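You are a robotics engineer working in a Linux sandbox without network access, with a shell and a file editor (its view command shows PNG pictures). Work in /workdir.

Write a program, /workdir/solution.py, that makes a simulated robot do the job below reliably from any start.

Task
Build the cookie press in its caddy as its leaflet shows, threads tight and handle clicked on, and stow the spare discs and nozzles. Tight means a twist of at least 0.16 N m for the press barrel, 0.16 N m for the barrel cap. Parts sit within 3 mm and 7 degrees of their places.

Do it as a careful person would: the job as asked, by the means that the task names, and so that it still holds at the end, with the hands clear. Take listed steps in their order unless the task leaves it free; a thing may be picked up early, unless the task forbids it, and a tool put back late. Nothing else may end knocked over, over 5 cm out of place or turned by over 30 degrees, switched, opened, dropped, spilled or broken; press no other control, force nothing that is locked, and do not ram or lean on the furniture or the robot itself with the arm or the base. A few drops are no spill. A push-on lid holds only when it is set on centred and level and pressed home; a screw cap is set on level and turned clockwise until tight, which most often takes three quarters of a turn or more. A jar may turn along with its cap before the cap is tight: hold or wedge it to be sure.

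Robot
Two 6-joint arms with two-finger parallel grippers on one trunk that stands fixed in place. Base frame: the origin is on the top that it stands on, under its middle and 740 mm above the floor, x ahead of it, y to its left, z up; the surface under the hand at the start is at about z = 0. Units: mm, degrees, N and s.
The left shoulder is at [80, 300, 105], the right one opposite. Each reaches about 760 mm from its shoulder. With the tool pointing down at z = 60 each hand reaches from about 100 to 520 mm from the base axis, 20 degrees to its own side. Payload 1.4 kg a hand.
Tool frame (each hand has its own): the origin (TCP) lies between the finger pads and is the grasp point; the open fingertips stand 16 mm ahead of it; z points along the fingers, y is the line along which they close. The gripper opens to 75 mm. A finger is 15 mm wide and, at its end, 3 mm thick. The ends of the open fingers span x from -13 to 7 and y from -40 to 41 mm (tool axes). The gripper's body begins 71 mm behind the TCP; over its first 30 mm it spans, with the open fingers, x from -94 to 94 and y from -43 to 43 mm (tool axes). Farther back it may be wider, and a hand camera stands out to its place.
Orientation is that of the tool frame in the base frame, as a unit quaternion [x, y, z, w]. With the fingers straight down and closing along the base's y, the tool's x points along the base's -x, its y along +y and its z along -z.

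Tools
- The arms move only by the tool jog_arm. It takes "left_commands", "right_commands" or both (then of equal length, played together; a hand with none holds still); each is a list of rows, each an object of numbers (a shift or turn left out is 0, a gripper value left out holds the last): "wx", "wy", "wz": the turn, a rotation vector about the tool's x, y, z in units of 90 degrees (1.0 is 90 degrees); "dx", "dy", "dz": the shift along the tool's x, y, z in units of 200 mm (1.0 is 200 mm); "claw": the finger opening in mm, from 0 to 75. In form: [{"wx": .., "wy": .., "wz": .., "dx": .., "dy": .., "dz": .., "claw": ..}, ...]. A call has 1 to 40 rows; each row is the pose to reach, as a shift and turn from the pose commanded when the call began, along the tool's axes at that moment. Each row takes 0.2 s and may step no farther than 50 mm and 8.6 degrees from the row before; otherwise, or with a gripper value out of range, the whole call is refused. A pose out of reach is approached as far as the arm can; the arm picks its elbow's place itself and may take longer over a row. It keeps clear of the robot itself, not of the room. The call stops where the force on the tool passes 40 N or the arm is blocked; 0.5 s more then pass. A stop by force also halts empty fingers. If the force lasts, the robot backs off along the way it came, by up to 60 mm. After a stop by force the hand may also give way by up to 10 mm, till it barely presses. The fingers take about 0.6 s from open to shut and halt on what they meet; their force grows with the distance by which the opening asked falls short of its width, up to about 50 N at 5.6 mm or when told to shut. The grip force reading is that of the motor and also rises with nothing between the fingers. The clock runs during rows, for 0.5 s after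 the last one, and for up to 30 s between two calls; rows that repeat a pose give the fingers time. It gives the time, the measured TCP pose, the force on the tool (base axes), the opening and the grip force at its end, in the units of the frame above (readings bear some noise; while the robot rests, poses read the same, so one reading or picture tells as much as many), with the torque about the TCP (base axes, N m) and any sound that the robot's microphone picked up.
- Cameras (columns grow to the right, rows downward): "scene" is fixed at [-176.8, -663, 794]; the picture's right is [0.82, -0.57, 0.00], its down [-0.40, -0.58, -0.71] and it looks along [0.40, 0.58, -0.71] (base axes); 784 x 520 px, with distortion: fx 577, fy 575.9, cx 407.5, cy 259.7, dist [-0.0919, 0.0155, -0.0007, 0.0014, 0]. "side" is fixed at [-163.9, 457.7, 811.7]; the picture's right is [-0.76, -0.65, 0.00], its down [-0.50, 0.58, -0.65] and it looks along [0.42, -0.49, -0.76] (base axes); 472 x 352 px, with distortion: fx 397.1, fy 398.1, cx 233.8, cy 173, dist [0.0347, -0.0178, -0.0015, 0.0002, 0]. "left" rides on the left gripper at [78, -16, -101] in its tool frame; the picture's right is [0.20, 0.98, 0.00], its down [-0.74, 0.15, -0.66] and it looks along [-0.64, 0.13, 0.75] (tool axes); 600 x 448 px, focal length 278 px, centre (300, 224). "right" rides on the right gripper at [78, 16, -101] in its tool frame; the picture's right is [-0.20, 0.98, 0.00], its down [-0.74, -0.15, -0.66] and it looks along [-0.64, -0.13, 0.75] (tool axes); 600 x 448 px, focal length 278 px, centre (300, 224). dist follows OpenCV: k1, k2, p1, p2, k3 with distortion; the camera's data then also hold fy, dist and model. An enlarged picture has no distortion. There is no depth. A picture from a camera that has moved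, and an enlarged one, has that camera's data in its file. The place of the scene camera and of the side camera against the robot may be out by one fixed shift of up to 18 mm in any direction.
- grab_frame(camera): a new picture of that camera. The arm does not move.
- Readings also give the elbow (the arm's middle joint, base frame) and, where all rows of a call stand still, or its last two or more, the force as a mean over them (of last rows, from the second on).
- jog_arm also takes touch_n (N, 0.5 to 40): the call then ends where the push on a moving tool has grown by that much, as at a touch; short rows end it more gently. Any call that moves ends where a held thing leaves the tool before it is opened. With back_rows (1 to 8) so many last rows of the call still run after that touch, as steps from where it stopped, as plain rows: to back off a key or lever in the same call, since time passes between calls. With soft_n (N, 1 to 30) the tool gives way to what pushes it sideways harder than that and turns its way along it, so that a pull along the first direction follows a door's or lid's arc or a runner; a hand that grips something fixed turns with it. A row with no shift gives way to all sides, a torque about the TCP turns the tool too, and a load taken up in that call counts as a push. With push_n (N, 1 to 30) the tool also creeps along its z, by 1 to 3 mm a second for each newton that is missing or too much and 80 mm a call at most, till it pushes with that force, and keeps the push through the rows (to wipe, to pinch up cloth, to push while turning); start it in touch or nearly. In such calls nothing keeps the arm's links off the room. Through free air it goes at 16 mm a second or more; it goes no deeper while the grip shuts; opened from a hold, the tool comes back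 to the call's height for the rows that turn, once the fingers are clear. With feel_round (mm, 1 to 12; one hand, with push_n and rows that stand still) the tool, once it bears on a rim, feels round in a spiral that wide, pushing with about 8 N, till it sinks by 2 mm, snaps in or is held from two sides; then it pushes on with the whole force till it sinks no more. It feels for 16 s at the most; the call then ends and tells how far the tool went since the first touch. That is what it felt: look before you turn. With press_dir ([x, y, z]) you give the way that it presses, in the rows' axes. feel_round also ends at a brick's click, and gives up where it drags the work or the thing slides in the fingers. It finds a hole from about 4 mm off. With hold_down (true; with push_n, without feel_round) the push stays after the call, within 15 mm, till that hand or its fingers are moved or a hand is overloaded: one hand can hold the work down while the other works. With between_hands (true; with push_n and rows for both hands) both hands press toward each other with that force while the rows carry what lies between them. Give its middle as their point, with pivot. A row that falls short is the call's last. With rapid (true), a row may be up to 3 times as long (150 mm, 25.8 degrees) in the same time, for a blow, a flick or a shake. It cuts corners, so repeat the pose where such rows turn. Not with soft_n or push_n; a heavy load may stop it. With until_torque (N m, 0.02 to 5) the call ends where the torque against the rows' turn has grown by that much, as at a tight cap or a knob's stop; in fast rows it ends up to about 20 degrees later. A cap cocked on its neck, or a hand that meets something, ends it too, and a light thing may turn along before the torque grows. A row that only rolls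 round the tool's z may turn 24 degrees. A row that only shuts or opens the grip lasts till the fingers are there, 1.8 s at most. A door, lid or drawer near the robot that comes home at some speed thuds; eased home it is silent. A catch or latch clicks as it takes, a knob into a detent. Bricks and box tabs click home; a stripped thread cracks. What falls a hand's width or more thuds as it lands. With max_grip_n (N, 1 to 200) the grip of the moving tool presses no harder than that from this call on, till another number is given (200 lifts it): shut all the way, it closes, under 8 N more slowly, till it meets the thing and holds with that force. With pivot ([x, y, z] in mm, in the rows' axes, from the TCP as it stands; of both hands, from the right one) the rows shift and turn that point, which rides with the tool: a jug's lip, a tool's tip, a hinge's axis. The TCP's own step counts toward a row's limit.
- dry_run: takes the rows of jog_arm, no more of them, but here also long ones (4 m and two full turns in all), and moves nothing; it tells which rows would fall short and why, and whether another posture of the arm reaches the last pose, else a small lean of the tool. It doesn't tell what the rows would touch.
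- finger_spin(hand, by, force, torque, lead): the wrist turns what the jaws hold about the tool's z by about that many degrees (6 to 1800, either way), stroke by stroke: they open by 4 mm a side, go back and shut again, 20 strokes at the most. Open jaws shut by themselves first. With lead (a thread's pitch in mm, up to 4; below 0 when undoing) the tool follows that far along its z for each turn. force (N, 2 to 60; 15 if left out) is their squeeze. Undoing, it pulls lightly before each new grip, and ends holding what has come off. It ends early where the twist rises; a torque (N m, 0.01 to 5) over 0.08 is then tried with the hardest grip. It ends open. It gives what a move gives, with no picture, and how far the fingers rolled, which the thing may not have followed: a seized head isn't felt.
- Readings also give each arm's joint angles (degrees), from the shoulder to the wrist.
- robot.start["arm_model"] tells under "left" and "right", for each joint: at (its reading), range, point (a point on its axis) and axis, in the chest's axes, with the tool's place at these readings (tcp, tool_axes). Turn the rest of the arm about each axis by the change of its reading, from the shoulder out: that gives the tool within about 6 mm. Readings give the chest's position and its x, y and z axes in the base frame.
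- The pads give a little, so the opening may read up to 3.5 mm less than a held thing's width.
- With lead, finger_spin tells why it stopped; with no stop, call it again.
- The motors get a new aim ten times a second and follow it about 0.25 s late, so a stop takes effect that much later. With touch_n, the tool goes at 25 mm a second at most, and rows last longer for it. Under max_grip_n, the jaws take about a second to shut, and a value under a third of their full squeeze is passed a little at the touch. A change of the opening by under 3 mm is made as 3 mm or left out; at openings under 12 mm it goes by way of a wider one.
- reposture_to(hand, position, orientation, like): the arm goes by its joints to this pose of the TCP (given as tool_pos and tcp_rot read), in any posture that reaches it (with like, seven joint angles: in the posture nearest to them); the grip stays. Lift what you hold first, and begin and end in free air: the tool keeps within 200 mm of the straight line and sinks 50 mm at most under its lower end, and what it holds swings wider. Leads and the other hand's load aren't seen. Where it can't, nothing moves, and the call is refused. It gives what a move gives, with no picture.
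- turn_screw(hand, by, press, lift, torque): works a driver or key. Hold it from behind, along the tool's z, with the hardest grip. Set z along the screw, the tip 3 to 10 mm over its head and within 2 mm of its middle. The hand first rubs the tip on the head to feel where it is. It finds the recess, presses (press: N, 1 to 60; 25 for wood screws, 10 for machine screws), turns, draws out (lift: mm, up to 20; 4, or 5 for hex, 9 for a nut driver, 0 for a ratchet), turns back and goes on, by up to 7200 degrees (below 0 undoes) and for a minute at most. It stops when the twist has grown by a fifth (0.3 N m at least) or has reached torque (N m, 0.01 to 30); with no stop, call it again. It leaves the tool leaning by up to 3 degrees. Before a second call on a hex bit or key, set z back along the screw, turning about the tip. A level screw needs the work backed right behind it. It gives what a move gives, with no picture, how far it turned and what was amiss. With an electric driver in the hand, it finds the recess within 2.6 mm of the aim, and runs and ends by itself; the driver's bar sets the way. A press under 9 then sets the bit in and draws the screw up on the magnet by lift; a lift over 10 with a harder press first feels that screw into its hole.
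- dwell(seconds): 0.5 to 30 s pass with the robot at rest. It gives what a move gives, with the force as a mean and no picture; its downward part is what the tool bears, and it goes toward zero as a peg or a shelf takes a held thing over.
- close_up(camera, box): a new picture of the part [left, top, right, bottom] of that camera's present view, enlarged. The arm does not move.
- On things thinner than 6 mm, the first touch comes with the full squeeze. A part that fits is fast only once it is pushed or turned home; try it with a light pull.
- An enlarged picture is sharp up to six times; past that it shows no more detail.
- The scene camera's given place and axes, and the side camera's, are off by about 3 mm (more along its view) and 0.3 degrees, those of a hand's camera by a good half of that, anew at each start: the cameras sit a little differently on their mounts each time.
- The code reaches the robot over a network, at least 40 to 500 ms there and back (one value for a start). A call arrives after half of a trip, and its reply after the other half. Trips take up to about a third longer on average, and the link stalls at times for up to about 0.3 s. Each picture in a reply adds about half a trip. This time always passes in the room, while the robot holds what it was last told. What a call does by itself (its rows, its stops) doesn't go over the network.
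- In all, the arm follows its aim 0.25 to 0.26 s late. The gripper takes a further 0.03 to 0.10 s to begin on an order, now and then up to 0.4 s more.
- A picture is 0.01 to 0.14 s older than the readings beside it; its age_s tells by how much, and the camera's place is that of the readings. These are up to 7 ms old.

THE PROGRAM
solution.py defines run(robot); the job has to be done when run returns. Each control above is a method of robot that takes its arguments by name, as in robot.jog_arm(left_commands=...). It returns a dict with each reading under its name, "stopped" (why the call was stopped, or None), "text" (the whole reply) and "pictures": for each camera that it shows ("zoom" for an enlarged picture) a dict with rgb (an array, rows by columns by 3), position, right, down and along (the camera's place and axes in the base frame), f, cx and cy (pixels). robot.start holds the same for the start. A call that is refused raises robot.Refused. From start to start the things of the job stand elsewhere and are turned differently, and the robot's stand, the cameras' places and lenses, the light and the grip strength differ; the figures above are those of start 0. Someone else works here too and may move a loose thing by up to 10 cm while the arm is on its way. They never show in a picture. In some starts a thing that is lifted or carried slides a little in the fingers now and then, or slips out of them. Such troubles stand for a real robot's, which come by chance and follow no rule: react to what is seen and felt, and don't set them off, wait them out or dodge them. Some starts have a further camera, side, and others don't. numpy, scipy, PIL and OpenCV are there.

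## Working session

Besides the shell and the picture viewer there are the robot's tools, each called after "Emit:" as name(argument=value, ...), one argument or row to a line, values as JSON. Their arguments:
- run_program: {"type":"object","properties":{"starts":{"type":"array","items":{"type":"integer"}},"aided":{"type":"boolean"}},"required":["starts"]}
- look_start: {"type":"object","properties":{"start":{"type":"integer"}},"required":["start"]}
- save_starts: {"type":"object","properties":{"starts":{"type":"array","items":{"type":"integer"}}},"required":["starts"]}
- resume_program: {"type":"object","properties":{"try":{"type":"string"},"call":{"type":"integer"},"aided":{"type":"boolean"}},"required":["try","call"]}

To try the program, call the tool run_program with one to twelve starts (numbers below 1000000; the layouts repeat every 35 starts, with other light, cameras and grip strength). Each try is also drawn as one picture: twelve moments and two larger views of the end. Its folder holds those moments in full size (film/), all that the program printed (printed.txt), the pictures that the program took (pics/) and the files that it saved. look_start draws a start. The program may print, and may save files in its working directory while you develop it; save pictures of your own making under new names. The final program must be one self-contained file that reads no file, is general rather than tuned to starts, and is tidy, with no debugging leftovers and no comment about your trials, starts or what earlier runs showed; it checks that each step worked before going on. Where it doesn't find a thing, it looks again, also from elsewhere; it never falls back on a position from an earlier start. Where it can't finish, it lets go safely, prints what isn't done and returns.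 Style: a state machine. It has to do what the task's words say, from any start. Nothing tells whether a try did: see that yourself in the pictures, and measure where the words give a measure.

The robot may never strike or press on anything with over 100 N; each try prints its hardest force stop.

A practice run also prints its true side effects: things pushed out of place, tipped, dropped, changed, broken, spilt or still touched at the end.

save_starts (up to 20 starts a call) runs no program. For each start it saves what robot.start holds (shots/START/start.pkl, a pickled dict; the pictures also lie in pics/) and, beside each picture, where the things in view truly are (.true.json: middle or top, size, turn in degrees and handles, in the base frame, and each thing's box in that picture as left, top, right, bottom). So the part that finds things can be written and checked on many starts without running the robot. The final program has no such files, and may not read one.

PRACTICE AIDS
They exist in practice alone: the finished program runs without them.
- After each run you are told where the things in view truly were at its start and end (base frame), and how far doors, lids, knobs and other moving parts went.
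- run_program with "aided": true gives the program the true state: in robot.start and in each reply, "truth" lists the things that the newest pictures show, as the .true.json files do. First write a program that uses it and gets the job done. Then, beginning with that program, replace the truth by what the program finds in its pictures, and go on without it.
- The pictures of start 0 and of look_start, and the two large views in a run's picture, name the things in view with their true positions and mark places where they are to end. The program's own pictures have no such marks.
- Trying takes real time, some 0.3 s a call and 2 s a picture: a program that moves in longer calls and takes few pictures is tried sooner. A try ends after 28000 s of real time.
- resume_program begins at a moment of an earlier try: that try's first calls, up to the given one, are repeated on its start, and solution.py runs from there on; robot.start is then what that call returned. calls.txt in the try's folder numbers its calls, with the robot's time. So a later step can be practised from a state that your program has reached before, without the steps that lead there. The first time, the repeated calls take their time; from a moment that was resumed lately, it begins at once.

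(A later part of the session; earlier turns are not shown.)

View /workdir/dev/m.png

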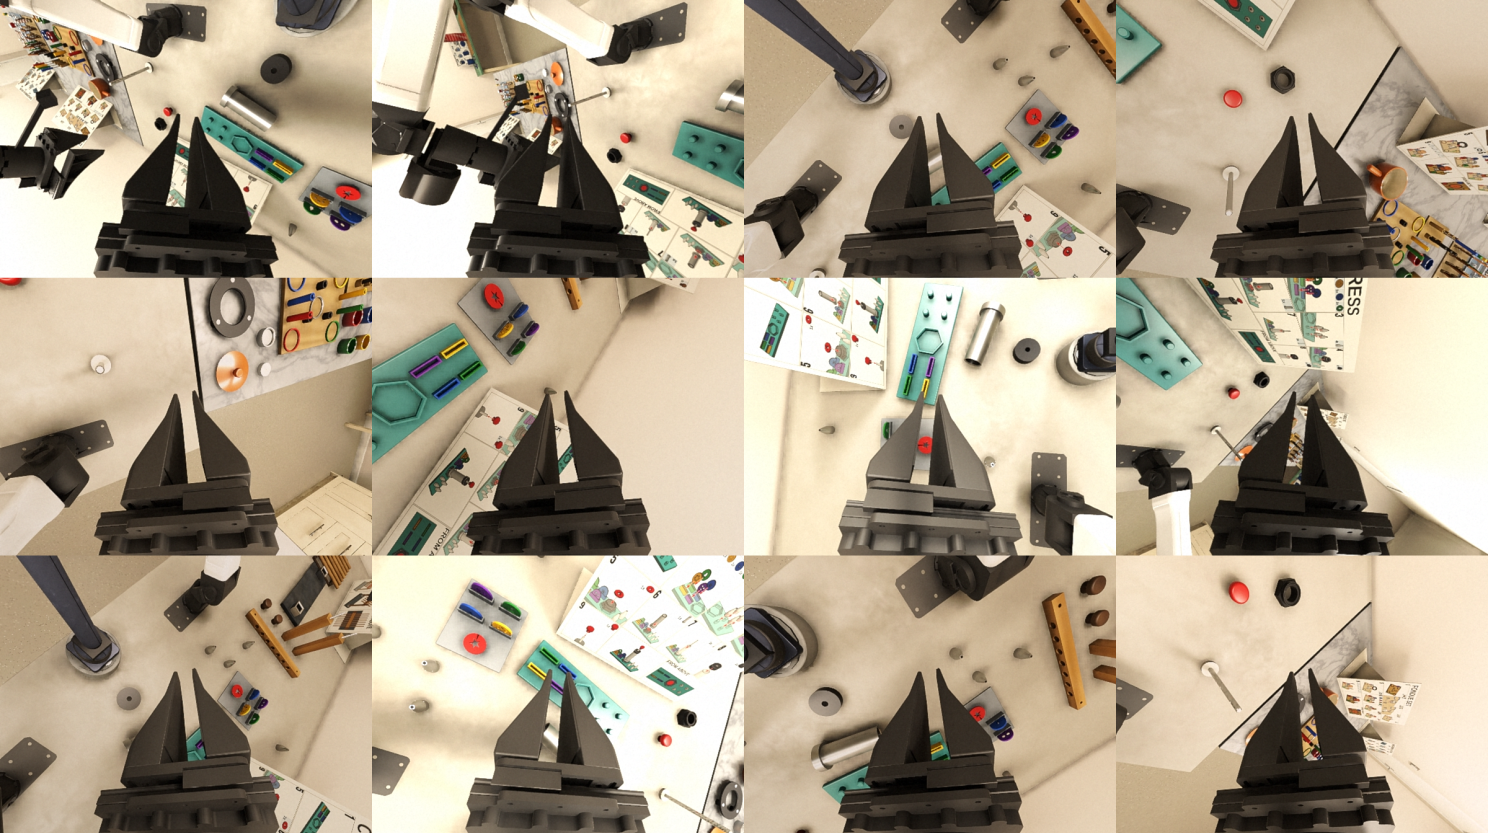

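```bash
cd /workdir; wc -l src/* dev/*.py dev/*.sh; cat dev/mk.sh; cat src/a_geom.py src/b_vision.py
```

```text
    89 src/a_geom.py
   395 src/b_vision.py
   146 src/c_shapes.py
   260 src/d_arm.py
   287 src/e_world.py
   131 src/f_plan.py
   214 src/g_sight.py
   498 src/h_job.py
    81 dev/base.py
    53 dev/cad.py
    27 dev/cal.py
    33 dev/cal2.py
    39 dev/cal3.py
    30 dev/ck.py
    34 dev/dims.py
     5 dev/dm.py
    43 dev/e1.py
     7 dev/e1b.py
    23 dev/e2.py
    25 dev/e3.py
    33 dev/e4.py
     9 dev/e5.py
    33 dev/fake.py
    17 dev/kin.py
    16 dev/lay.py
    10 dev/ld.py
    14 dev/mont.py
     5 dev/n1.py
    20 dev/n2.py
    11 dev/n3.py
     4 dev/nostow.py
    60 dev/parts.py
    11 dev/pnp.py
    86 dev/proto.py
  2020 dev/sol.py
    15 dev/t.py
    15 dev/t1.py
    29 dev/t2.py
     6 dev/t3.py
     5 dev/t4.py
    10 dev/t5.py
     8 dev/t6.py
    23 dev/t_dr.py
    23 dev/t_fi.py
    11 dev/t_k.py
    16 dev/t_plan.py
    22 dev/t_sp.py
    14 dev/t_sw.py
    67 dev/trace.py
    14 dev/u1.py
    35 dev/util.py
   115 dev/vis.py
    62 dev/vis0.py
    28 dev/x1.py
     7 dev/x2.py
     9 dev/x3.py
    21 dev/x4.py
    26 dev/x5.py
    30 dev/x6.py
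    21 dev/x7.py
    30 dev/x8.py
     3 dev/lg.sh
     4 dev/mk.sh
  5438 total
#!/bin/bash
# mk.sh [extra dev files] -> solution.py ; always refreshes dev/sol.py (library only)
cd /workdir; cat src/*.py > dev/sol.py
cat dev/sol.py > solution.py; for f in "$@"; do cat dev/$f >> solution.py; done
"""Builds the cookie press in its caddy and stows the spare discs and nozzles.

Lengths are in mm, angles in degrees and poses are 4 x 4 matrices in the base frame.
Things are found by fitting their edges in the pictures; the job itself is the state
machine in class Job at the end of this file.
"""
from collections import namedtuple

import cv2
import numpy as np
from scipy import ndimage
from scipy.sparse.csgraph import dijkstra
from scipy.spatial import ConvexHull
from scipy.spatial.transform import Rotation

# ---------------------------------------------------------------- poses

X, Y, Z = 0, 1, 2


def shift(x=0.0, y=0.0, z=0.0):
    offset = np.stack(np.broadcast_arrays(x, y, z), -1)
    pose = np.tile(np.eye(4), offset.shape[:-1] + (1, 1))
    pose[..., :3, 3] = offset
    return pose


def turn(axis, angle):
    angle = np.radians(angle)
    a, b = (axis + 1) % 3, (axis + 2) % 3
    pose = np.tile(np.eye(4), np.shape(angle) + (1, 1))
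    pose[..., a, a] = pose[..., b, b] = np.cos(angle)
    pose[..., b, a], pose[..., a, b] = np.sin(angle), -np.sin(angle)
    return pose


def frame(axes, origin):
    pose = np.eye(4)
    left, _, right = np.linalg.svd(axes)
    pose[:3, :3], pose[:3, 3] = left @ right, origin
    return pose


def invert(pose):
    return np.linalg.inv(pose)


def carry(pose, points):
    """The points of a frame, told in the frame that the pose is given in."""
    return np.asarray(points, float) @ np.swapaxes(pose[..., :3, :3], -1, -2) + pose[..., None, :3, 3]


def nudge(pose, twist):
    """Shifts the pose by twist[:3] and turns it about its origin by twist[3:]."""
    moved = pose.copy()
    moved[:3, :3] = Rotation.from_rotvec(np.radians(twist[3:])).as_matrix() @ pose[:3, :3]
    moved[:3, 3] += twist[:3]
    return moved


def twist_between(start, end):
    spin = Rotation.from_matrix(end[:3, :3] @ start[:3, :3].T).as_rotvec()
    return np.r_[end[:3, 3] - start[:3, 3], np.degrees(spin)]


def length(vector):
    return np.linalg.norm(vector, axis=-1)


def unit(vector):
    return vector / np.maximum(length(vector), 1e-9)[..., None]


def angle_between(a, b):
    return np.degrees(np.arccos(np.clip((unit(a) * unit(b)).sum(-1), -1, 1)))


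def heading(vector):
    return np.degrees(np.arctan2(vector[..., 1], vector[..., 0]))


def wrap(angle, period=360.0):
    return (angle + period / 2) % period - period / 2


def grid(*axes):
    return np.stack(np.meshgrid(*axes, indexing='ij'), -1).reshape(-1, len(axes))


# ---------------------------------------------------------------- pictures and edge fitting

PAINTS = {
    'table': (180, 180, 180), 'teal': (68, 152, 155), 'green': (42, 125, 50), 'blue': (38, 85, 205),
    'yellow': (222, 190, 42), 'purple': (120, 55, 190), 'red': (190, 30, 32), 'black': (45, 45, 50),
    'slate': (125, 132, 145), 'grey': (140, 140, 140), 'white': (230, 230, 230), 'steel': (150, 150, 150),
}
PAINT_NAMES = list(PAINTS)
PAINT_RGB = np.array(list(PAINTS.values()), float)
GLOSSY = np.isin(PAINT_NAMES, ('grey', 'white', 'steel'))

Fit = namedtuple('Fit', 'pose match spread')


def tones(rgb):
    """Two hue channels and one of brightness, none of which depends on the exposure."""
    red, green, blue = np.moveaxis(rgb, -1, 0)
    total = red + green + blue + 30
    return np.stack([(red - green) / total, 0.58 * (2 * blue - red - green) / total,
                     0.25 * np.log(total)], -1).astype(np.float32)


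class View:
    """A picture and the true pose of its camera."""

    def __init__(self, picture, pose):
        self.pose, self.eye = pose, pose[:3, 3]
        self.rgb = cv2.GaussianBlur(picture['rgb'].astype(np.float32), (0, 0), 0.7)
        self.tones = tones(self.rgb)
        self.size = np.array(self.rgb.shape[1::-1])
        self.focal = np.array([picture['f'], picture.get('fy', picture['f'])])
        self.centre = np.array([picture['cx'], picture['cy']]) - 0.5
        self.distortion = np.array(picture.get('dist', np.zeros(5)), float)
        self.slopes = {}

    def move(self, by):
        self.pose = by @ self.pose
        self.eye = self.pose[:3, 3]

    def project(self, points):
        local = (points - self.eye) @ self.pose[:3, :3]
        flat = np.clip(local[..., :2] / np.maximum(local[..., 2:], 1e-3), -1.5, 1.5)
        if self.distortion.any():
            k1, k2, p1, p2, k3 = self.distortion
            x, y, r2 = flat[..., 0], flat[..., 1], (flat * flat).sum(-1)
            gain = np.maximum(1 + r2 * (k1 + r2 * (k2 + r2 * k3)), 0.7)
            flat = np.stack([x * gain + 2 * p1 * x * y + p2 * (r2 + 2 * x * x),
                             y * gain + 2 * p2 * x * y + p1 * (r2 + 2 * y * y)], -1)
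        return flat * self.focal + self.centre

    def trace(self, pose, points, tangents):
        """Where the points of an edge lie in the picture, and the edge's normals there."""
        pixels = self.project(carry(pose, points))
        return pixels, unit(self.project(carry(pose, points + 0.1 * tangents)) - pixels) @ [[0, 1], [-1, 0]]

    def rays(self, pixels):
        flat = ((np.asarray(pixels, float) - self.centre) / self.focal).reshape(-1, 1, 2)
        flat = cv2.undistortPoints(flat, np.eye(3), self.distortion)[:, 0]
        return unit(np.c_[flat, np.ones(len(flat))] @ self.pose[:3, :3].T)

    def at_height(self, pixels, height):
        rays = self.rays(pixels)
        return self.eye + rays * ((height - self.eye[2]) / np.minimum(rays[:, 2:], -0.02))

    def holds(self, pixels, border=3):
        return ((pixels > border) & (pixels < self.size - 1 - border)).all(-1)

    def scale(self, point):
        """Pixels to the millimetre at that point."""
        return self.focal[0] / max((point - self.eye) @ self.pose[:3, 2], 30)

    def pick(self, image, pixels):
        spot = np.clip(pixels.round().astype(int), 0, self.size - 1)
        return image[spot[..., 1], spot[..., 0]]

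    def slope(self, blur):
        if blur not in self.slopes:
            soft = cv2.GaussianBlur(self.tones, (0, 0), blur)
            slope = np.dstack([cv2.Sobel(soft, -1, 1, 0), cv2.Sobel(soft, -1, 0, 1)]) * (blur / 8)
            slope /= length(slope)[..., None] + 0.006
            slope[[0, -1]] = slope[:, [0, -1]] = 0
            self.slopes[blur] = slope
        return self.slopes[blur]


def peaks(scores, places, apart, count):
    """The indices of the best scores whose places lie apart."""
    left, found = np.argsort(-scores), []
    while len(left) and len(found) < count:
        found.append(left[0])
        left = left[length(places[left] - places[left[0]]) > apart]
    return found


def share(values, counted):
    return ((values * counted).sum(-1) + 0.5) / (counted.sum(-1) + 1)


def grown(mask, reach):
    return ndimage.distance_transform_edt(~mask) <= reach if mask.any() else mask


def closed(mask, reach):
    return ndimage.binary_fill_holes(~grown(~grown(mask, reach), reach))


class Shape:
    """Edges to look for, convex solids that hide them and blocks for the arms to keep off."""

    def __init__(self):
        self.points, self.tangents, self.cones, self.solids, self.blocks = [], [], [], [], []
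        self.corners = np.zeros((0, 3))

    def line(self, start, end, step=6.0):
        count = max(int(length(end - start) / step), 1)
        self.points.append(start + (end - start) * np.linspace(0, 1, count + 2)[1:-1, None])
        self.tangents.append(np.tile(unit(end - start), (count, 1)))

    def loop(self, corners, step=6.0):
        for start, end in zip(corners, np.roll(corners, 1, 0)):
            self.line(start, end, step)

    def circle(self, radius, z, x=0.0, y=0.0):
        points = polygon(radius, z, int(10 + 1.2 * radius))
        self.points.append(points + [x, y, 0])
        self.tangents.append(np.cross([0, 0, 1], points) / radius)

    def cone(self, start, end, radii, step=4.0):
        """A round body, whose outline depends on where it is seen from."""
        start, end = np.array(start, float), np.array(end, float)
        self.cones.append((start, end, radii, max(int(length(end - start) / step), 2)))

    def solid(self, corners, paint):
        middle = corners.mean(0)
        faces = np.unique(ConvexHull(corners).equations.round(4), axis=0)
        self.solids.append((faces, middle, length(corners - middle).max(), PAINT_NAMES.index(paint)))
        self.enclose(corners)

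    def enclose(self, corners):
        self.corners = np.vstack([self.corners, corners])
        self.low, self.high = self.corners.min(0), self.corners.max(0)
        self.middle, self.reach = (self.low + self.high) / 2, length(self.high - self.low) / 2

    def block(self, bottom, top, radius=0.0, half=(0.0, 0.0), at=(0.0, 0.0)):
        self.blocks.append((*at, (bottom + top) / 2, *half, (top - bottom) / 2, radius))

    def lathe(self, profile, paint, rims=None, x=0.0, y=0.0):
        """A convex turned body from its (radius, z) pairs."""
        for radius, z in profile if rims is None else [profile[i] for i in rims]:
            self.circle(radius, z, x, y)
        for (r0, z0), (r1, z1) in zip(profile, profile[1:]):
            self.cone((x, y, z0), (x, y, z1), (r0, r1))
        self.solid(np.vstack([polygon(r, z, 28) + [x, y, 0] for r, z in profile]), paint)

    def walls(self, loops, paint):
        """A closed wall whose cross section runs through the corners of the loops."""
        for i in range(len(loops[0])):
            self.solid(np.vstack([loop[[i - 1, i]] for loop in loops]), paint)

    def include(self, other, pose):
        self.points += [carry(pose, points) for points in other.points]
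        self.tangents += [tangents @ pose[:3, :3].T for tangents in other.tangents]
        self.cones += [(*carry(pose, [start, end]), radii, count) for start, end, radii, count in other.cones]
        self.solids += [(faces @ invert(pose), carry(pose, [middle])[0], radius, paint)
                        for faces, middle, radius, paint in other.solids]
        self.enclose(carry(pose, other.corners))

    def edges(self, eye):
        points, tangents = list(self.points), list(self.tangents)
        for start, end, (r0, r1), count in self.cones:
            axis = unit(end - start)
            along = (eye - start) @ axis
            out = eye - start - along * axis
            cosine = (r0 + (r1 - r0) * along / length(end - start)) / max(length(out), 1e-9)
            for side in (1, -1) if abs(cosine) < 1 else ():
                spoke = cosine * unit(out) + side * np.sqrt(1 - cosine ** 2) * np.cross(axis, unit(out))
                a, b = start + r0 * spoke, end + r1 * spoke
                points.append(a + (b - a) * np.linspace(0, 1, count + 2)[1:-1, None])
                tangents.append(np.tile(unit(b - a), (count, 1)))
        return np.vstack(points), np.vstack(tangents)

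    def distance(self, points):
        """Signed distance of points (in the shape's frame) from its blocks."""
        blocks = np.array(self.blocks)
        off = np.abs(points[..., None, :] - blocks[:, :3]) - blocks[:, 3:6]
        across = length(np.maximum(off[..., :2], 0)) + np.minimum(off[..., :2].max(-1), 0) - blocks[:, 6]
        outside = np.hypot(np.maximum(across, 0), np.maximum(off[..., 2], 0))
        return (outside + np.minimum(np.maximum(across, off[..., 2]), 0)).min(-1)


def polygon(radius, z, count, phase=0.0):
    angles = np.radians(phase + np.arange(count) * 360 / count)
    return np.c_[radius * np.cos(angles), radius * np.sin(angles), np.full(count, z)]


def hexagon(apothem, z):
    return polygon(apothem / np.cos(np.pi / 6), z, 6, 30)


def rectangle(half_x, half_y, z, x=0.0, y=0.0):
    return np.array([[-1, -1, 0], [1, -1, 0], [1, 1, 0], [-1, 1, 0]]) * [half_x, half_y, 0] + [x, y, float(z)]


def cast(scene, eye, rays):
    """How far unit rays go in a scene of (shape, pose), and the paint and light where they end."""
    far, paint, light = np.full(len(rays), np.inf), np.zeros(len(rays), int), np.ones(len(rays))
    for shape, pose in scene:
        origin, local = (eye - pose[:3, 3]) @ pose[:3, :3], rays @ pose[:3, :3]
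        to_middle = shape.middle - origin
        if not (to_middle @ to_middle - (local @ to_middle) ** 2 < shape.reach ** 2).any():
            continue
        for faces, middle, radius, coat in shape.solids:
            to_middle = middle - origin
            near = np.flatnonzero(to_middle @ to_middle - (local @ to_middle) ** 2 < radius ** 2)
            if not len(near):
                continue
            slant = local[near] @ faces[:, :3].T
            depth = -(faces[:, :3] @ origin + faces[:, 3]) / np.where(np.abs(slant) < 1e-9, 1e-9, slant)
            inward = np.where(slant <= -1e-9, depth, -1e9)
            enter, leave = inward.max(1), np.where(slant > -1e-9, depth, 1e9).min(1)
            hit = (enter > 0) & (enter < leave) & (enter < far[near])
            upward = faces[inward[hit].argmax(1), :3] @ pose[2, :3]
            near = near[hit]
            far[near], paint[near], light[near] = enter[hit], coat, 0.5 + 0.5 * np.clip(upward, 0, 1)
    return far, paint, light


def outline(shape, pose, view, scene, border=3):
    """The shape's edge points that the view should show, with their tangents and the changes of tone across them."""
    points, tangents = shape.edges((view.eye - pose[:3, 3]) @ pose[:3, :3])
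    framed = view.holds(view.project(carry(pose, points)), border)
    points, tangents = points[framed], tangents[framed]
    sights = carry(pose, points) - view.eye
    rays, depth = unit(sights), length(sights)
    step = np.maximum(1.2 / view.focal[0], 0.3 / depth)
    aside = step[:, None] * unit(np.cross(rays, tangents @ pose[:3, :3].T))
    far, paint, light = cast([(shape, pose)] + scene, view.eye, unit(np.vstack([rays - aside, rays + aside])))
    before, after = tones(PAINT_RGB[paint] * light[:, None]).reshape(2, -1, 3)
    glossy = GLOSSY[paint].reshape(2, -1).any(0)
    shown = far.reshape(2, -1).max(0) > depth * (1 - 2 * step) - 1.5
    shown &= glossy | (length(after - before) > 0.05)
    return points[shown], tangents[shown], np.where(glossy[:, None], 0, unit(after - before))[shown]


def thinned(edges, count):
    some = np.unique(np.linspace(0, len(edges[0]) - 1, count).astype(int))
    return [column[some] for column in edges]


def edge_scores(view, blur, pixels, normals, change):
    """How well the picture's slopes agree with edges at these pixels."""
    slope = view.pick(view.slope(blur), pixels)
    across = slope[..., :3] * normals[..., :1] + slope[..., 3:] * normals[..., 1:]
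    along = slope[..., 3:] * normals[..., :1] - slope[..., :3] * normals[..., 1:]
    fitting = np.where(change.any(-1), np.maximum((across * change).sum(-1), 0) ** 2, (across ** 2).sum(-1))
    return fitting - 0.5 * (along ** 2).sum(-1)


def nearest_edges(view, pixels, normals, change, width):
    """For each point the way along its normal to a fitting crisp edge, and how sure that edge is."""
    span = int(np.ceil(2.5 * width))
    across = pixels[:, None] + np.arange(-span - 5, span + 6)[:, None] * normals[:, None]
    along = (normals @ [[0, 1], [-1, 0]])[:, None]
    rgb, tone = (np.mean([cv2.remap(image, (across + k * along).astype(np.float32), None, cv2.INTER_LINEAR,
                                    borderMode=cv2.BORDER_REPLICATE) for k in (-1.5, 0, 1.5)], 0)
                 for image in (view.rgb, view.tones))
    steep = length(rgb[:, 2:] - rgb[:, :-2]) / 2
    left, mid, right = steep[:, 3:-5], steep[:, 4:-4], steep[:, 5:-3]
    crisp = np.maximum(mid - np.minimum(steep[:, :-8], steep[:, 8:]), 0)
    peak = np.clip(0.5 * (left - right) / np.minimum(left - 2 * mid + right, -1e-6), -1, 1)
    offsets = np.arange(-span, span + 1) + peak
    agree = np.clip((unit(tone[:, 7:-3] - tone[:, 3:-7]) * change[:, None]).sum(-1), 0, 1) ** 3
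    weight = ((mid >= left) & (mid > right)) * np.where(change.any(1)[:, None], agree, 1)
    weight = weight * crisp ** 2 / (crisp ** 2 + 30) * np.exp(-0.5 * (offsets / width) ** 2)
    total = weight.sum(1) + 1e-9
    return (weight * offsets).sum(1) / total, total / (total + 0.15)


def slide(shape, pose, view, scene, reach, count=1):
    """Slides the shape across the view to where its edges fit best; gives pairs of score and pose."""
    edges = outline(shape, pose, view, scene)
    if len(edges[0]) < 10:
        return [(-1.0, pose)]
    points, tangents, change = thinned(edges, 140)
    pixels, normals = view.trace(pose, points, tangents)
    scale = view.scale(carry(pose, points).mean(0))
    step = max(1.5, reach * scale / 16)
    steps = np.arange(-16, 17) * step
    moves = grid(steps, steps)
    moves = moves[length(moves) <= reach * scale + 1]
    scores = edge_scores(view, round(1.4 * step) / 2, pixels + moves[:, None], normals, change).mean(1)
    return [(scores[best], shift(*view.pose[:3, :2] @ moves[best] / scale) @ pose)
            for best in peaks(scores, moves, 2.5 * step, count)]


def align(shape, start, views, scene, prior, leeway, axes=np.eye(3), widths=(7, 5, 3.5, 2.5, 1.7, 1.2, 1.0)):
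    """Draws the shape onto its edges; leeway is how far the prior pose may be out, along and about the axes."""
    to_axes = np.kron(np.eye(2), axes.T) / np.asarray(leeway, float)[:, None]
    stiffness, pose = to_axes.T @ to_axes, start
    for width in widths:
        outlines = [(view, outline(shape, pose, view, scene)) for view in views]
        outlines = [(view, edges) for view, edges in outlines if len(edges[0])]
        if sum(len(edges[0]) for _, edges in outlines) < 12:
            return Fit(start, 0.0, invert(stiffness))
        for _ in range(3):
            normal, pull, sureness = stiffness, stiffness @ twist_between(pose, prior), []
            for view, (points, tangents, change) in outlines:
                places = carry(pose, points)
                pixels, normals = view.trace(pose, points, tangents)
                offsets, sure = nearest_edges(view, pixels, normals, change, width)
                by_shift = np.stack([((view.project(places + 0.1 * way) - pixels) * normals).sum(1) * 10
                                     for way in np.eye(3)], 1)
                slopes = np.c_[by_shift, np.radians(np.cross(places - pose[:3, 3], by_shift))]
                weight = sure / (0.5 * width + 1.0) ** 2
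                normal = normal + slopes.T @ (slopes * weight[:, None])
                pull = pull + slopes.T @ (weight * offsets)
                sureness.append(sure)
            pose = nudge(pose, np.linalg.solve(normal, pull))
    return Fit(pose, np.concatenate(sureness).mean(), invert(normal))


class Overview(View):
    """A wide view of the table, sorted into what the robot hides, what is bare and what stands out."""

    def __init__(self, picture, pose, hand, balls, radii):
        super().__init__(picture, pose)
        lattice = grid(*(np.arange(1.5, size, 4) for size in self.size[::-1]))[:, ::-1]
        self.lattice_rays = self.rays(lattice)
        along = self.lattice_rays @ (balls - self.eye).T
        on_arms = ((along > 0) & (length(balls - self.eye) ** 2 - along ** 2 < radii ** 2)).any(1)
        self.clear = ~grown(self.covered(hand) | self.spread(on_arms), 7)
        soft = cv2.GaussianBlur(self.tones, (0, 0), 0.8)
        steep = length(np.dstack([cv2.Sobel(soft, -1, 1, 0), cv2.Sobel(soft, -1, 0, 1)])) / 8
        ground = self.at_height(lattice, 0)
        plain = self.pick(self.clear & (steep < 0.004), lattice) & (np.abs(ground[:, X] - 315) < 365)
        off = soft - np.median(self.pick(soft, lattice)[plain if plain.any() else slice(None)], 0)
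        self.hues = off[..., :2]
        self.busy = self.clear & ((steep > 0.011) | (length(self.hues) > 0.07) | (off[..., 2] < -0.2))
        self.explain([])

    def spread(self, marks):
        marks = marks.reshape(-1, len(np.arange(1.5, self.size[0], 4))).astype(np.uint8)
        return cv2.resize(marks, tuple(self.size), interpolation=cv2.INTER_NEAREST) > 0

    def covered(self, scene):
        return self.spread(np.isfinite(cast(scene, self.eye, self.lattice_rays)[0]))

    def explain(self, scene):
        """Sets the known shapes apart from the strange ones."""
        self.known = grown(self.covered(scene), 6)
        self.strange = self.busy & ~self.known
        self.solid = closed(self.strange, 7) & ~self.known & self.clear

    def shows(self, pixels):
        return self.holds(pixels) & self.pick(self.clear, pixels)

    def sweep(self, shape, rest, spots, turns):
        """Tries the resting shape at each spot; gives the best score there and the pose that has it."""
        centred = shift(*-carry(rest, [shape.middle])[0, :2]) @ rest
        away = spots - self.eye
        scores, poses = np.zeros(len(spots)), np.zeros((len(spots), 4, 4))
        bands = (9 * np.arctan2(length(away[:, :2]), self.eye[Z])).astype(int)
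        for band in np.unique(bands):
            members = np.flatnonzero(bands == band)
            places = shift(*spots[members].T) @ turn(Z, heading(away[members]))
            typical = length(self.project(spots[members]) - self.centre).argmin()
            blur = np.clip(round(0.1 * shape.reach * self.scale(spots[members[typical]])) / 2, 1, 4)
            for angle in turns:
                tried = places @ (turn(Z, angle) @ centred)
                score = self.rate(shape, tried, typical, blur)
                better = score > scores[members]
                scores[members[better]], poses[members[better]] = score[better], tried[better]
        return scores, poses

    def rate(self, shape, poses, typical, blur):
        """Scores poses that look much like the typical one, by their edges and by what lies inside and outside."""
        edges = outline(shape, poses[typical], self, [], -1e6)
        if len(edges[0]) < 10:
            return np.zeros(len(poses))
        points, tangents, change = thinned(edges, 44)
        pixels, normals = self.trace(poses, points, tangents)
        shown = self.shows(pixels) & ~self.pick(self.known, pixels)
        sharp = (edge_scores(self, blur, pixels, normals, change) * shown).sum(1) / np.maximum(shown.sum(1), 1)
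        gap = 5 + 11 * self.scale(poses[typical, :3, 3])
        around = np.concatenate([pixels - gap * normals, pixels + gap * normals], 1)
        apart = length(around[typical, :, None] - pixels[typical]).min(1) > 0.9 * gap
        around = around[:, apart & np.isinf(cast([(shape, poses[typical])], self.eye, self.rays(around[typical]))[0])]
        within = pixels + np.resize([0.1, 0.3, 0.6], len(points))[:, None] * (pixels.mean(1, keepdims=True) - pixels)
        hues = tones(PAINT_RGB[cast([(shape, poses[typical])], self.eye, self.rays(within[typical]))[1]])[:, :2]
        alike = np.exp(-(length(self.pick(self.hues, within) - hues) / (0.12 + 0.7 * length(hues))) ** 2)
        return ((sharp + 0.2) * np.minimum(shown.mean(1) / 0.8, 1) * share(alike, shown)
                * share(self.pick(self.solid, within), shown) ** 2
                * share(~self.pick(self.solid, around), self.shows(around)) ** 3)
```

```bash
cd /workdir; cat src/c_shapes.py src/d_arm.py
```

```text
# ---------------------------------------------------------------- the parts

SLOTS = {'green': (-118, 24), 'blue': (-64, 24), 'yellow': (-118, -20), 'purple': (-64, -20)}
PEGS = [(x, y) for x in (66, 114) for y in (24, -22)]
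HOLDERS = {'green': (30, 50), 'blue': (-30, 5), 'yellow': (30, 5), 'purple': (-30, 50)}
PEDESTAL = (0, -45)
DRAINER_PLACES = {'red': shift(*PEDESTAL, 18), **{paint: shift(*at, 26) @ turn(X, 90) for paint, at in HOLDERS.items()}}
DECK = 14.0


def plate(shape, half_x, half_y, top, rounding, paint):
    inner = rectangle(half_x - rounding, half_y - rounding, top - rounding)
    for start, end in zip(inner, np.roll(inner, 1, 0)):
        shape.cone(start, end, (rounding, rounding), 8.0)
    lips = [rectangle(half_x - rounding + c, half_y - rounding + c, top - rounding + s)
            for c, s, _ in polygon(rounding, 0, 16)[:5]]
    shape.solid(np.vstack(lips + [rectangle(half_x, half_y, 1)]), paint)
    shape.block(0, top, half=(half_x, half_y))


def socket(shape, at, outer, inner, bottom, top, chamfer, paint):
    rim, foot = rectangle(*outer, top, *at), rectangle(*outer, bottom, *at)
    throat = rectangle(*inner, top - chamfer, *at)
    for loop in (rim, foot, throat):
        shape.loop(loop)
    for start, end in zip(rim, foot):
        shape.line(start, end)
    mouth = rectangle(inner[0] + chamfer, inner[1] + chamfer, top, *at)
    shape.walls([rim, foot, throat, mouth, rectangle(*inner, bottom, *at)], paint)
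    shape.block(bottom, top, half=outer, at=at)


def caddy_shape():
    shape = Shape()
    plate(shape, 150, 50, DECK, 3, 'teal')
    for paint, at in SLOTS.items():
        socket(shape, at, (23.3, 5.45), (20.15, 2.35), DECK, 28, 1.5, paint)
    pocket = [hexagon(31.1, 23), hexagon(31.1, DECK), hexagon(26.4, 21), hexagon(26.4, DECK)]
    for loop in pocket:
        shape.loop(loop, 5.0)
    shape.walls(pocket + [hexagon(28.4, 23)], 'teal')
    shape.block(DECK, 23, 35)
    for x, y in PEGS:
        shape.lathe([(7.4, DECK), (7.4, 26), (5.4, 28)], 'teal', (0, 1), x, y)
        shape.block(DECK, 28, 7.4, at=(x, y))
    return shape


def drainer_shape():
    shape = Shape()
    plate(shape, 62, 75, 6, 2, 'slate')
    for at in HOLDERS.values():
        socket(shape, at, (23.5, 5.5), (21.5, 3.5), 6, 21.5, 0.1, 'slate')
    shape.block(6, 16, 14, at=PEDESTAL)
    return shape


def disc_shape(paint):
    shape = Shape()
    shape.lathe([(20, -2), (20, 2)], paint)
    shape.block(-2, 2, 20)
    return shape


def nozzle_shape():
    shape = Shape()
    shape.lathe([(11, 0), (11, 16), (3.5, 40)], 'grey', (0, 2))
    shape.circle(2.55, 40)
    for bottom, top, radius in ((0, 20, 11), (20, 30, 8.5), (30, 40, 5.5)):
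        shape.block(bottom, top, radius)
    return shape


def ring_shape():
    shape = Shape()
    foot, shoulder = hexagon(26, 0), hexagon(26, 19)
    for loop in (foot, shoulder):
        shape.loop(loop, 4.0)
    for start, end in zip(foot, shoulder):
        shape.line(start, end, 4.0)
    shape.solid(np.vstack([foot, shoulder]), 'black')
    shape.lathe([(23.5, 19), (23.5, 28)], 'black')
    shape.block(0, 19, 28)
    shape.block(19, 28, 23.5)
    return shape


def barrel_shape():
    shape = Shape()
    shape.lathe([(27.5, 0), (27.5, 14)], 'steel')
    shape.lathe([(21.5, 14), (21.5, 125)], 'steel')
    shape.circle(18.5, 125)
    shape.block(0, 14, 27.5)
    shape.block(14, 125, 21.5)
    return shape


def plunger_shape():
    shape = Shape()
    shape.lathe([(17, 0), (17, 8)], 'white')
    shape.lathe([(4.95, 8), (4.95, 158.5), (3.45, 160)], 'steel')
    shape.block(0, 8, 17)
    shape.block(8, 160, 5)
    return shape


def cap_shape():
    shape = Shape()
    shape.lathe([(26.5, 0), (26.5, 18)], 'black')
    shape.block(0, 18, 26.5)
    return shape


def handle_shape():
    shape = Shape()
    shape.lathe([(9.8, 0), (9.8, 16)], 'red', (0,))
    shape.lathe([(18, 16)] + [(14.5 + c, 23.5 + s) for c, s, _ in polygon(3.5, 0, 12)[:4]], 'red', (0, 1, 2, 3))
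    shape.block(0, 16, 9.8)
    shape.block(16, 27, 18)
    return shape


def stand_shape():
    """The plates under the arms and the foot of the mast between them."""
    shape = Shape()
    for y in (300, -300):
        shape.solid(np.vstack([rectangle(42, 106, z, 60, y) for z in (0, 4)]), 'slate')
    shape.solid(np.vstack([polygon(52, 0, 12), polygon(52, 90, 12), polygon(32, 400, 12) - [105, 0, 0]]), 'slate')
    return shape


def fingers_shape(opening):
    shape = Shape()
    sections = ((16, -6.5, 0, 1.8), (-8.6, -24.2, 0, 5.8), (-48.9, -61.5, 2.6, 21.6))
    for side in (1, -1):
        loops = [np.array([[7, inner, z], [7, outer, z], [back, outer, z], [back, inner, z]]) * [1, side, 1]
                 + [0, side * opening / 2, 0] for z, back, inner, outer in sections]
        shape.loop(loops[0], 1.5)
        for near, far, step in zip(loops, loops[1:], (2.0, 6.0)):
            shape.solid(np.vstack([near, far]), 'black')
            for start, end in zip(near, far):
                shape.line(start, end, step)
    shape.solid(np.vstack([rectangle(50, 25 + opening / 2, z, -43) for z in (-56, -100)]), 'black')
    return shape


# ---------------------------------------------------------------- an arm and its model

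UPPER_ARM, FOREARM, FOREARM_BEND, WRIST = 264.0, 252.24, 13.76, 74.0
FLANGE = shift(44, 0, 166)
JOINT_LOW = np.array([-148, -88, 2, -88, 2, -118.0])
JOINT_HIGH = np.array([173, 118, 175, 88, 178, 118.0])
JOINT_STIFFNESS = np.array([80, 80, 80, 10, 10, 10.0])
REST = np.array([0, -30, 85, 80, 90, 0.0])
LINK_MASSES = ((1, 1.24, (0, 0, 132)), (2, 0.85, (-30, 0, 122)), (3, 0.46, (0, 0, 37)), (4, 0.35, (0, 0, 5)),
               (5, 0.7, (-39, 0, -96)))

# What the readings don't know: joint offsets, joint give under weight (degrees per N m),
# and a twist each at the arm's foot and at its tool.
ERROR_GUESS = np.r_[np.zeros(6), 0, 0.05, 0.05, 0.5, 1.4, 0, 0, 0, 0, 0, -1.43, 0, np.zeros(6)]
ERROR_SPREAD = np.r_[1.5, 1.5, 1.5, 3, 3, 3, 1e-3, 0.03, 0.05, 0.25, 0.6, 1e-3,
                     3, 3, 1.5, 0.3, 0.3, 1e-3, 2, 2, 3, 0.3, 0.3, 1e-3]


def chain(side, angles):
    """The frames of the six links, the last being the tool's."""
    q = np.moveaxis(np.asarray(angles, float), -1, 0)
    links = [shift(60, side * 300, 104.8) @ turn(Z, -side * q[0]) @ shift(20)]
    links.append(links[-1] @ turn(Y, q[1]))
    links.append(links[-1] @ shift(z=UPPER_ARM) @ turn(Y, q[2]))
    links.append(links[-1] @ shift(*turn(Y, -FOREARM_BEND)[:3, 2] * FOREARM) @ turn(Y, q[3]))
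    links.append(links[-1] @ shift(z=WRIST) @ turn(X, -side * (q[4] - 90)))
    links.append(links[-1] @ turn(Z, -side * q[5]) @ FLANGE)
    return np.stack(links, -3)


def unchain(side, tool):
    """The joint angles for poses of the tool; NaN where a pose is out of reach."""
    wrist = (tool @ invert(FLANGE))[..., :3, 3] - [60, side * 300, 104.8]
    swing = heading(wrist)
    local = turn(Z, -swing) @ tool
    pitch = wrap(np.degrees(np.arctan2(local[..., 0, 2], local[..., 2, 2])) - 120) + 120
    lean = -np.degrees(np.arcsin(np.clip(local[..., 1, 2], -1, 1)))
    roll = heading((turn(X, -lean) @ turn(Y, -pitch) @ local)[..., 0])
    out = length(wrist[..., :2]) - 20 - WRIST * np.sin(np.radians(pitch))
    up = wrist[..., 2] - WRIST * np.cos(np.radians(pitch))
    cosine = (out ** 2 + up ** 2 - UPPER_ARM ** 2 - FOREARM ** 2) / (2 * UPPER_ARM * FOREARM)
    bend = np.arccos(np.where(np.abs(cosine) <= 1, cosine, np.nan))
    shoulder = np.degrees(np.arctan2(out, up) - np.arctan2(FOREARM * np.sin(bend), UPPER_ARM + FOREARM * cosine))
    elbow = np.degrees(bend) + FOREARM_BEND
    return np.stack([-side * swing, shoulder, elbow, pitch - shoulder - elbow, 90 - side * lean, -side * roll], -1)


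def joint_axes(side, links):
    """A point on each joint's axis and the axis itself."""
    points = links[..., :3, 3][..., [0, 1, 2, 3, 4, 4], :]
    points[..., 0, :] = 60, side * 300, 0
    axes = [-side * links[..., 0, :3, 2], *(links[..., i, :3, 1] for i in (1, 2, 3)),
            -side * links[..., 4, :3, 0], -side * links[..., 5, :3, 2]]
    return points, np.stack(axes, -2)


def weight_torques(side, angles):
    links = chain(side, angles)
    points, axes = joint_axes(side, links)
    torques = np.zeros(np.shape(angles))
    for link, mass, centre in LINK_MASSES:
        lever = carry(links[..., link, :, :], [centre]) - points
        torques += (np.cross(lever, [0, 0, -9.81e-3 * mass]) * axes).sum(-1) * (np.arange(6) <= link)
    return torques


def joint_room(angles):
    """Degrees to the nearest joint limit; negative for angles that can't be had."""
    return np.nan_to_num(np.minimum(angles - JOINT_LOW, JOINT_HIGH - angles).min(-1), nan=-99)


def sphere_table(side):
    """Rows of (link, x, y, z, radius, margin, jaw); jaw tells which way a sphere goes as the fingers open."""
    rows = [(0, -20, 0, z, 48, 10, 0) for z in (-85, -45)] + [(0, -5, 0, 0, 52, 10, 0)]
    rows += [(1, 0, 0, z, 36, 15, 0) for z in range(50, 240, 36)] + [(2, -15, 0, 5, 54, 15, 0)]
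    rows += [(2, -60, 0, z, 36, 15, 0) for z in range(25, 246, 44)]
    rows += [(3, 0, 0, 10, 42, 12, 0), (3, -45, 0, 50, 44, 12, 0), (4, 0, 0, 5, 40, 12, 0)]
    rows += [(5, -44, 0, z, 36, 10, 0) for z in (-140, -110)]
    rows += [(5, x, y, -80, 20, 6, 0) for x in (-76, -44, -12) for y in (-28, 0, 28)]
    rows += [(5, x, -0.2 * side * x, 0.3 * x - 140, 12, 8, 0) for x in (0, 20, 40, 60)]
    rows += [(5, 82, -16 * side, -107, 23, 8, 0)]
    for z, back, radius, count, margin in ((14.5, -6.5, 1.5, 3, 0.5), (8, -12, 1.8, 4, 1), (0, -18, 2.3, 4, 1.5),
                                           (-10, -26, 3.3, 4, 2), (-21, -37, 5.5, 4, 2), (-34, -49, 8, 4, 3),
                                           (-48, -66, 11, 4, 3), (-61, -92, 13, 4, 4)):
        rows += [(5, x, jaw * radius, z, radius, margin, jaw)
                 for x in np.linspace(back + radius, 7 - radius, count) for jaw in (1, -1)]
    return np.array(rows, float)


class Setback(Exception):
    """A step did not work out; the job thinks again."""


def read_pose(reading, name):
    return frame(Rotation.from_quat(reading[name + '_tcp_rot']).as_matrix(), reading[name + '_tool_pos'])


def camera_pose(picture):
    return frame(np.array([picture['right'], picture['down'], picture['along']]).T, picture['position'])


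def zoom_box(view, points, most=5.0):
    """The part of a view, as close_up takes it, that holds these points."""
    pixels = np.clip(view.project(points), 0, view.size)
    low, high = pixels.min(0), pixels.max(0)
    half = view.size / 2 * np.clip(((high - low) / view.size).max(), 1 / most, 1)
    middle = np.clip((low + high) / 2, half, view.size - half)
    return np.r_[middle - half, middle + half].tolist()


class Arm:
    """One arm. Joint angles are those that it reads; poses are where the tool truly is."""

    def __init__(self, robot, name, side):
        self.robot, self.name, self.side = robot, name, side
        self.errors = ERROR_GUESS.copy()
        self.spheres = sphere_table(side)
        self.load, self.in_step = None, False
        self.take(robot.start)
        self.goal = self.aim = self.angles
        self.picture = robot.start['pictures'][name]
        self.mount = invert(read_pose(robot.start, name)) @ camera_pose(self.picture)
        fingers = align(fingers_shape(self.opening), np.eye(4), [View(self.picture, self.mount)], [], np.eye(4),
                        (2, 2, 2, 0.15, 0.15, 0.15), widths=(6, 4, 2.5, 1.5, 1))
        self.lens = invert(fingers.pose) @ self.mount if fingers.match > 0.5 else self.mount

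    def take(self, reading):
        self.angles = unchain(self.side, read_pose(reading, self.name))
        self.opening = reading[self.name + '_opening']
        self.force = np.array(reading.get(self.name + '_mean force', reading[self.name + '_ft_force']))
        self.torque = np.array(reading[self.name + '_torque'])
        self.reading = reading

    def slack(self, angles, errors):
        return errors[:6] + errors[6:12] * weight_torques(self.side, angles)

    def ends(self, errors):
        foot = shift(60, self.side * 300)
        return nudge(foot, errors[12:18]) @ invert(foot), nudge(np.eye(4), errors[18:])

    def links(self, angles, errors=None):
        errors = self.errors if errors is None else errors
        foot, tip = self.ends(errors)
        links = foot @ chain(self.side, angles + self.slack(angles, errors))
        links[..., 5, :, :] = links[..., 5, :, :] @ tip
        return links

    def tool(self, angles=None, errors=None):
        return self.links(self.angles if angles is None else angles, errors)[..., 5, :, :]

    def solve(self, tool):
        foot, tip = self.ends(self.errors)
        true = unchain(self.side, invert(foot) @ tool @ invert(tip))
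        return true - self.slack(true - self.slack(true, self.errors), self.errors)

    def body(self, links, opening):
        """The middles of the spheres that make up the arm."""
        local = self.spheres[:, 1:4] + self.spheres[:, 6:] * [0, opening / 2, 0]
        return np.concatenate([carry(links[..., i, :, :], local[self.spheres[:, 0] == i]) for i in range(6)], -2)

    def photo(self, points=None, most=5.0):
        """A new picture of the hand's camera, enlarged on the points if there are any, and the camera's pose."""
        if points is None:
            picture = self.robot.grab_frame(camera=self.name)['pictures'][self.name]
        else:
            box = zoom_box(View(self.picture, self.tool() @ self.lens), points, most)
            picture = self.robot.close_up(camera=self.name, box=box)['pictures']['zoom']
        self.angles = unchain(self.side, camera_pose(picture) @ invert(self.mount))
        return picture, self.tool() @ self.lens

    def look(self, points, most=5.0):
        return View(*self.photo(points, most))

    def fingers(self):
        return fingers_shape(self.opening), self.tool()

    def get_in_step(self):
        """Makes the commanded pose known again, as a stopped call leaves it open."""
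        pose = chain(self.side, self.angles)[5]
        try:
            self.take(self.robot.reposture_to(hand=self.name, position=pose[:3, 3].tolist(),
                                              orientation=Rotation.from_matrix(pose[:3, :3]).as_quat().tolist()))
        except self.robot.Refused:
            return
        self.goal = self.aim = unchain(self.side, pose)
        self.in_step = True

    def send(self, path, claw=None, **options):
        """Commands the joint angles row by row; tells whether they all ran."""
        for first in range(0, len(path), 40):
            part = path[first:first + 40]
            steps = invert(chain(self.side, self.aim)[5]) @ chain(self.side, part)[:, 5]
            rows = [dict(zip(('dx', 'dy', 'dz', 'wx', 'wy', 'wz'),
                             (twist_between(np.eye(4), step) / np.repeat([200, 90], 3)).tolist())) for step in steps]
            if claw is not None:
                rows = [dict(row, claw=float(claw)) for row in rows]
            self.take(self.robot.jog_arm(**{self.name + '_commands': rows}, **options))
            self.aim = part[-1]
            if self.reading['stopped'] or any('out of reach' in key for key in self.reading):
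                self.goal = self.aim = self.angles
                self.in_step = False
                return False
        return True

    def paced(self, corners, pace):
        """Rows along straight joint moves through the corners, easing in and out of each."""
        rows = []
        for start, end in zip(corners, corners[1:]):
            tools = chain(self.side, np.linspace(start, end, 13))[:, 5]
            steps = np.abs([twist_between(a, b) for a, b in zip(tools, tools[1:])])
            count = int(np.ceil(12 * 1.3 * max(length(steps[:, :3]).max() / pace, length(steps[:, 3:]).max() / 8)))
            share = np.linspace(0, 1, max(count, 1) + 1)[1:]
            rows += list(start + (end - start) * (share - 0.04 * np.sin(2 * np.pi * share))[:, None])
        return rows

    def follow(self, corners, claw=None):
        pace = 30 if self.load else 45
        if not self.send(self.paced([self.aim] + list(corners), pace) + [corners[-1]] * 2, claw):
            raise Setback(f'the {self.name} arm was stopped on its way')
        self.goal = self.aim

    def glide(self, tool, pace=12.0, claw=None):
        """Moves the tool straight to a pose, keeping the lead that the command has over the goal."""
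        start = self.tool(self.goal)
        twist = twist_between(start, tool)
        count = int(np.ceil(max(length(twist[:3]) / pace, length(twist[3:]) / 5, 1)))
        path = self.solve(np.array([nudge(start, twist * k / count) for k in (*range(1, count + 1), count)]))
        if joint_room(path).min() < 0:
            raise Setback(f'the {self.name} arm cannot reach there')
        if not self.send(self.within_limits(path + self.aim - self.goal), claw):
            raise Setback(f'the {self.name} arm was stopped')
        self.goal = path[-1]

    def within_limits(self, angles):
        return np.clip(angles, JOINT_LOW + 0.1, JOINT_HIGH - 0.1)

    def settle(self, tool, pace=12.0, weights=(1, 1, 0.5, 1.5, 1.5, 1.5), within=0.7):
        """Glides to a pose in free air, then leads the command until the readings agree with it."""
        self.glide(tool, pace)
        for _ in range(3):
            here = self.tool()
            miss = twist_between(here, tool)
            if length(miss * weights) < within:
                break
            lead = self.solve(nudge(here, 0.9 * miss * np.sign(weights))) - self.angles
            aim = self.goal + np.clip(self.aim + lead - self.goal, -1.5, 1.5)
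            if not self.send(self.within_limits([aim, aim])):
                raise Setback(f'the {self.name} arm was stopped')

    def lead_for(self, force):
        """How far the command must lead the soft joints for the tool to push with that force."""
        links = chain(self.side, self.angles)
        points, axes = joint_axes(self.side, links)
        return np.degrees((axes * np.cross((links[5, :3, 3] - points) / 1000, force)).sum(1) / JOINT_STIFFNESS)

    def set_jaws(self, opening, rows=4, **options):
        if not self.send([self.aim] * rows, opening, **options):
            raise Setback(f'the {self.name} hand met something as its fingers moved')
```

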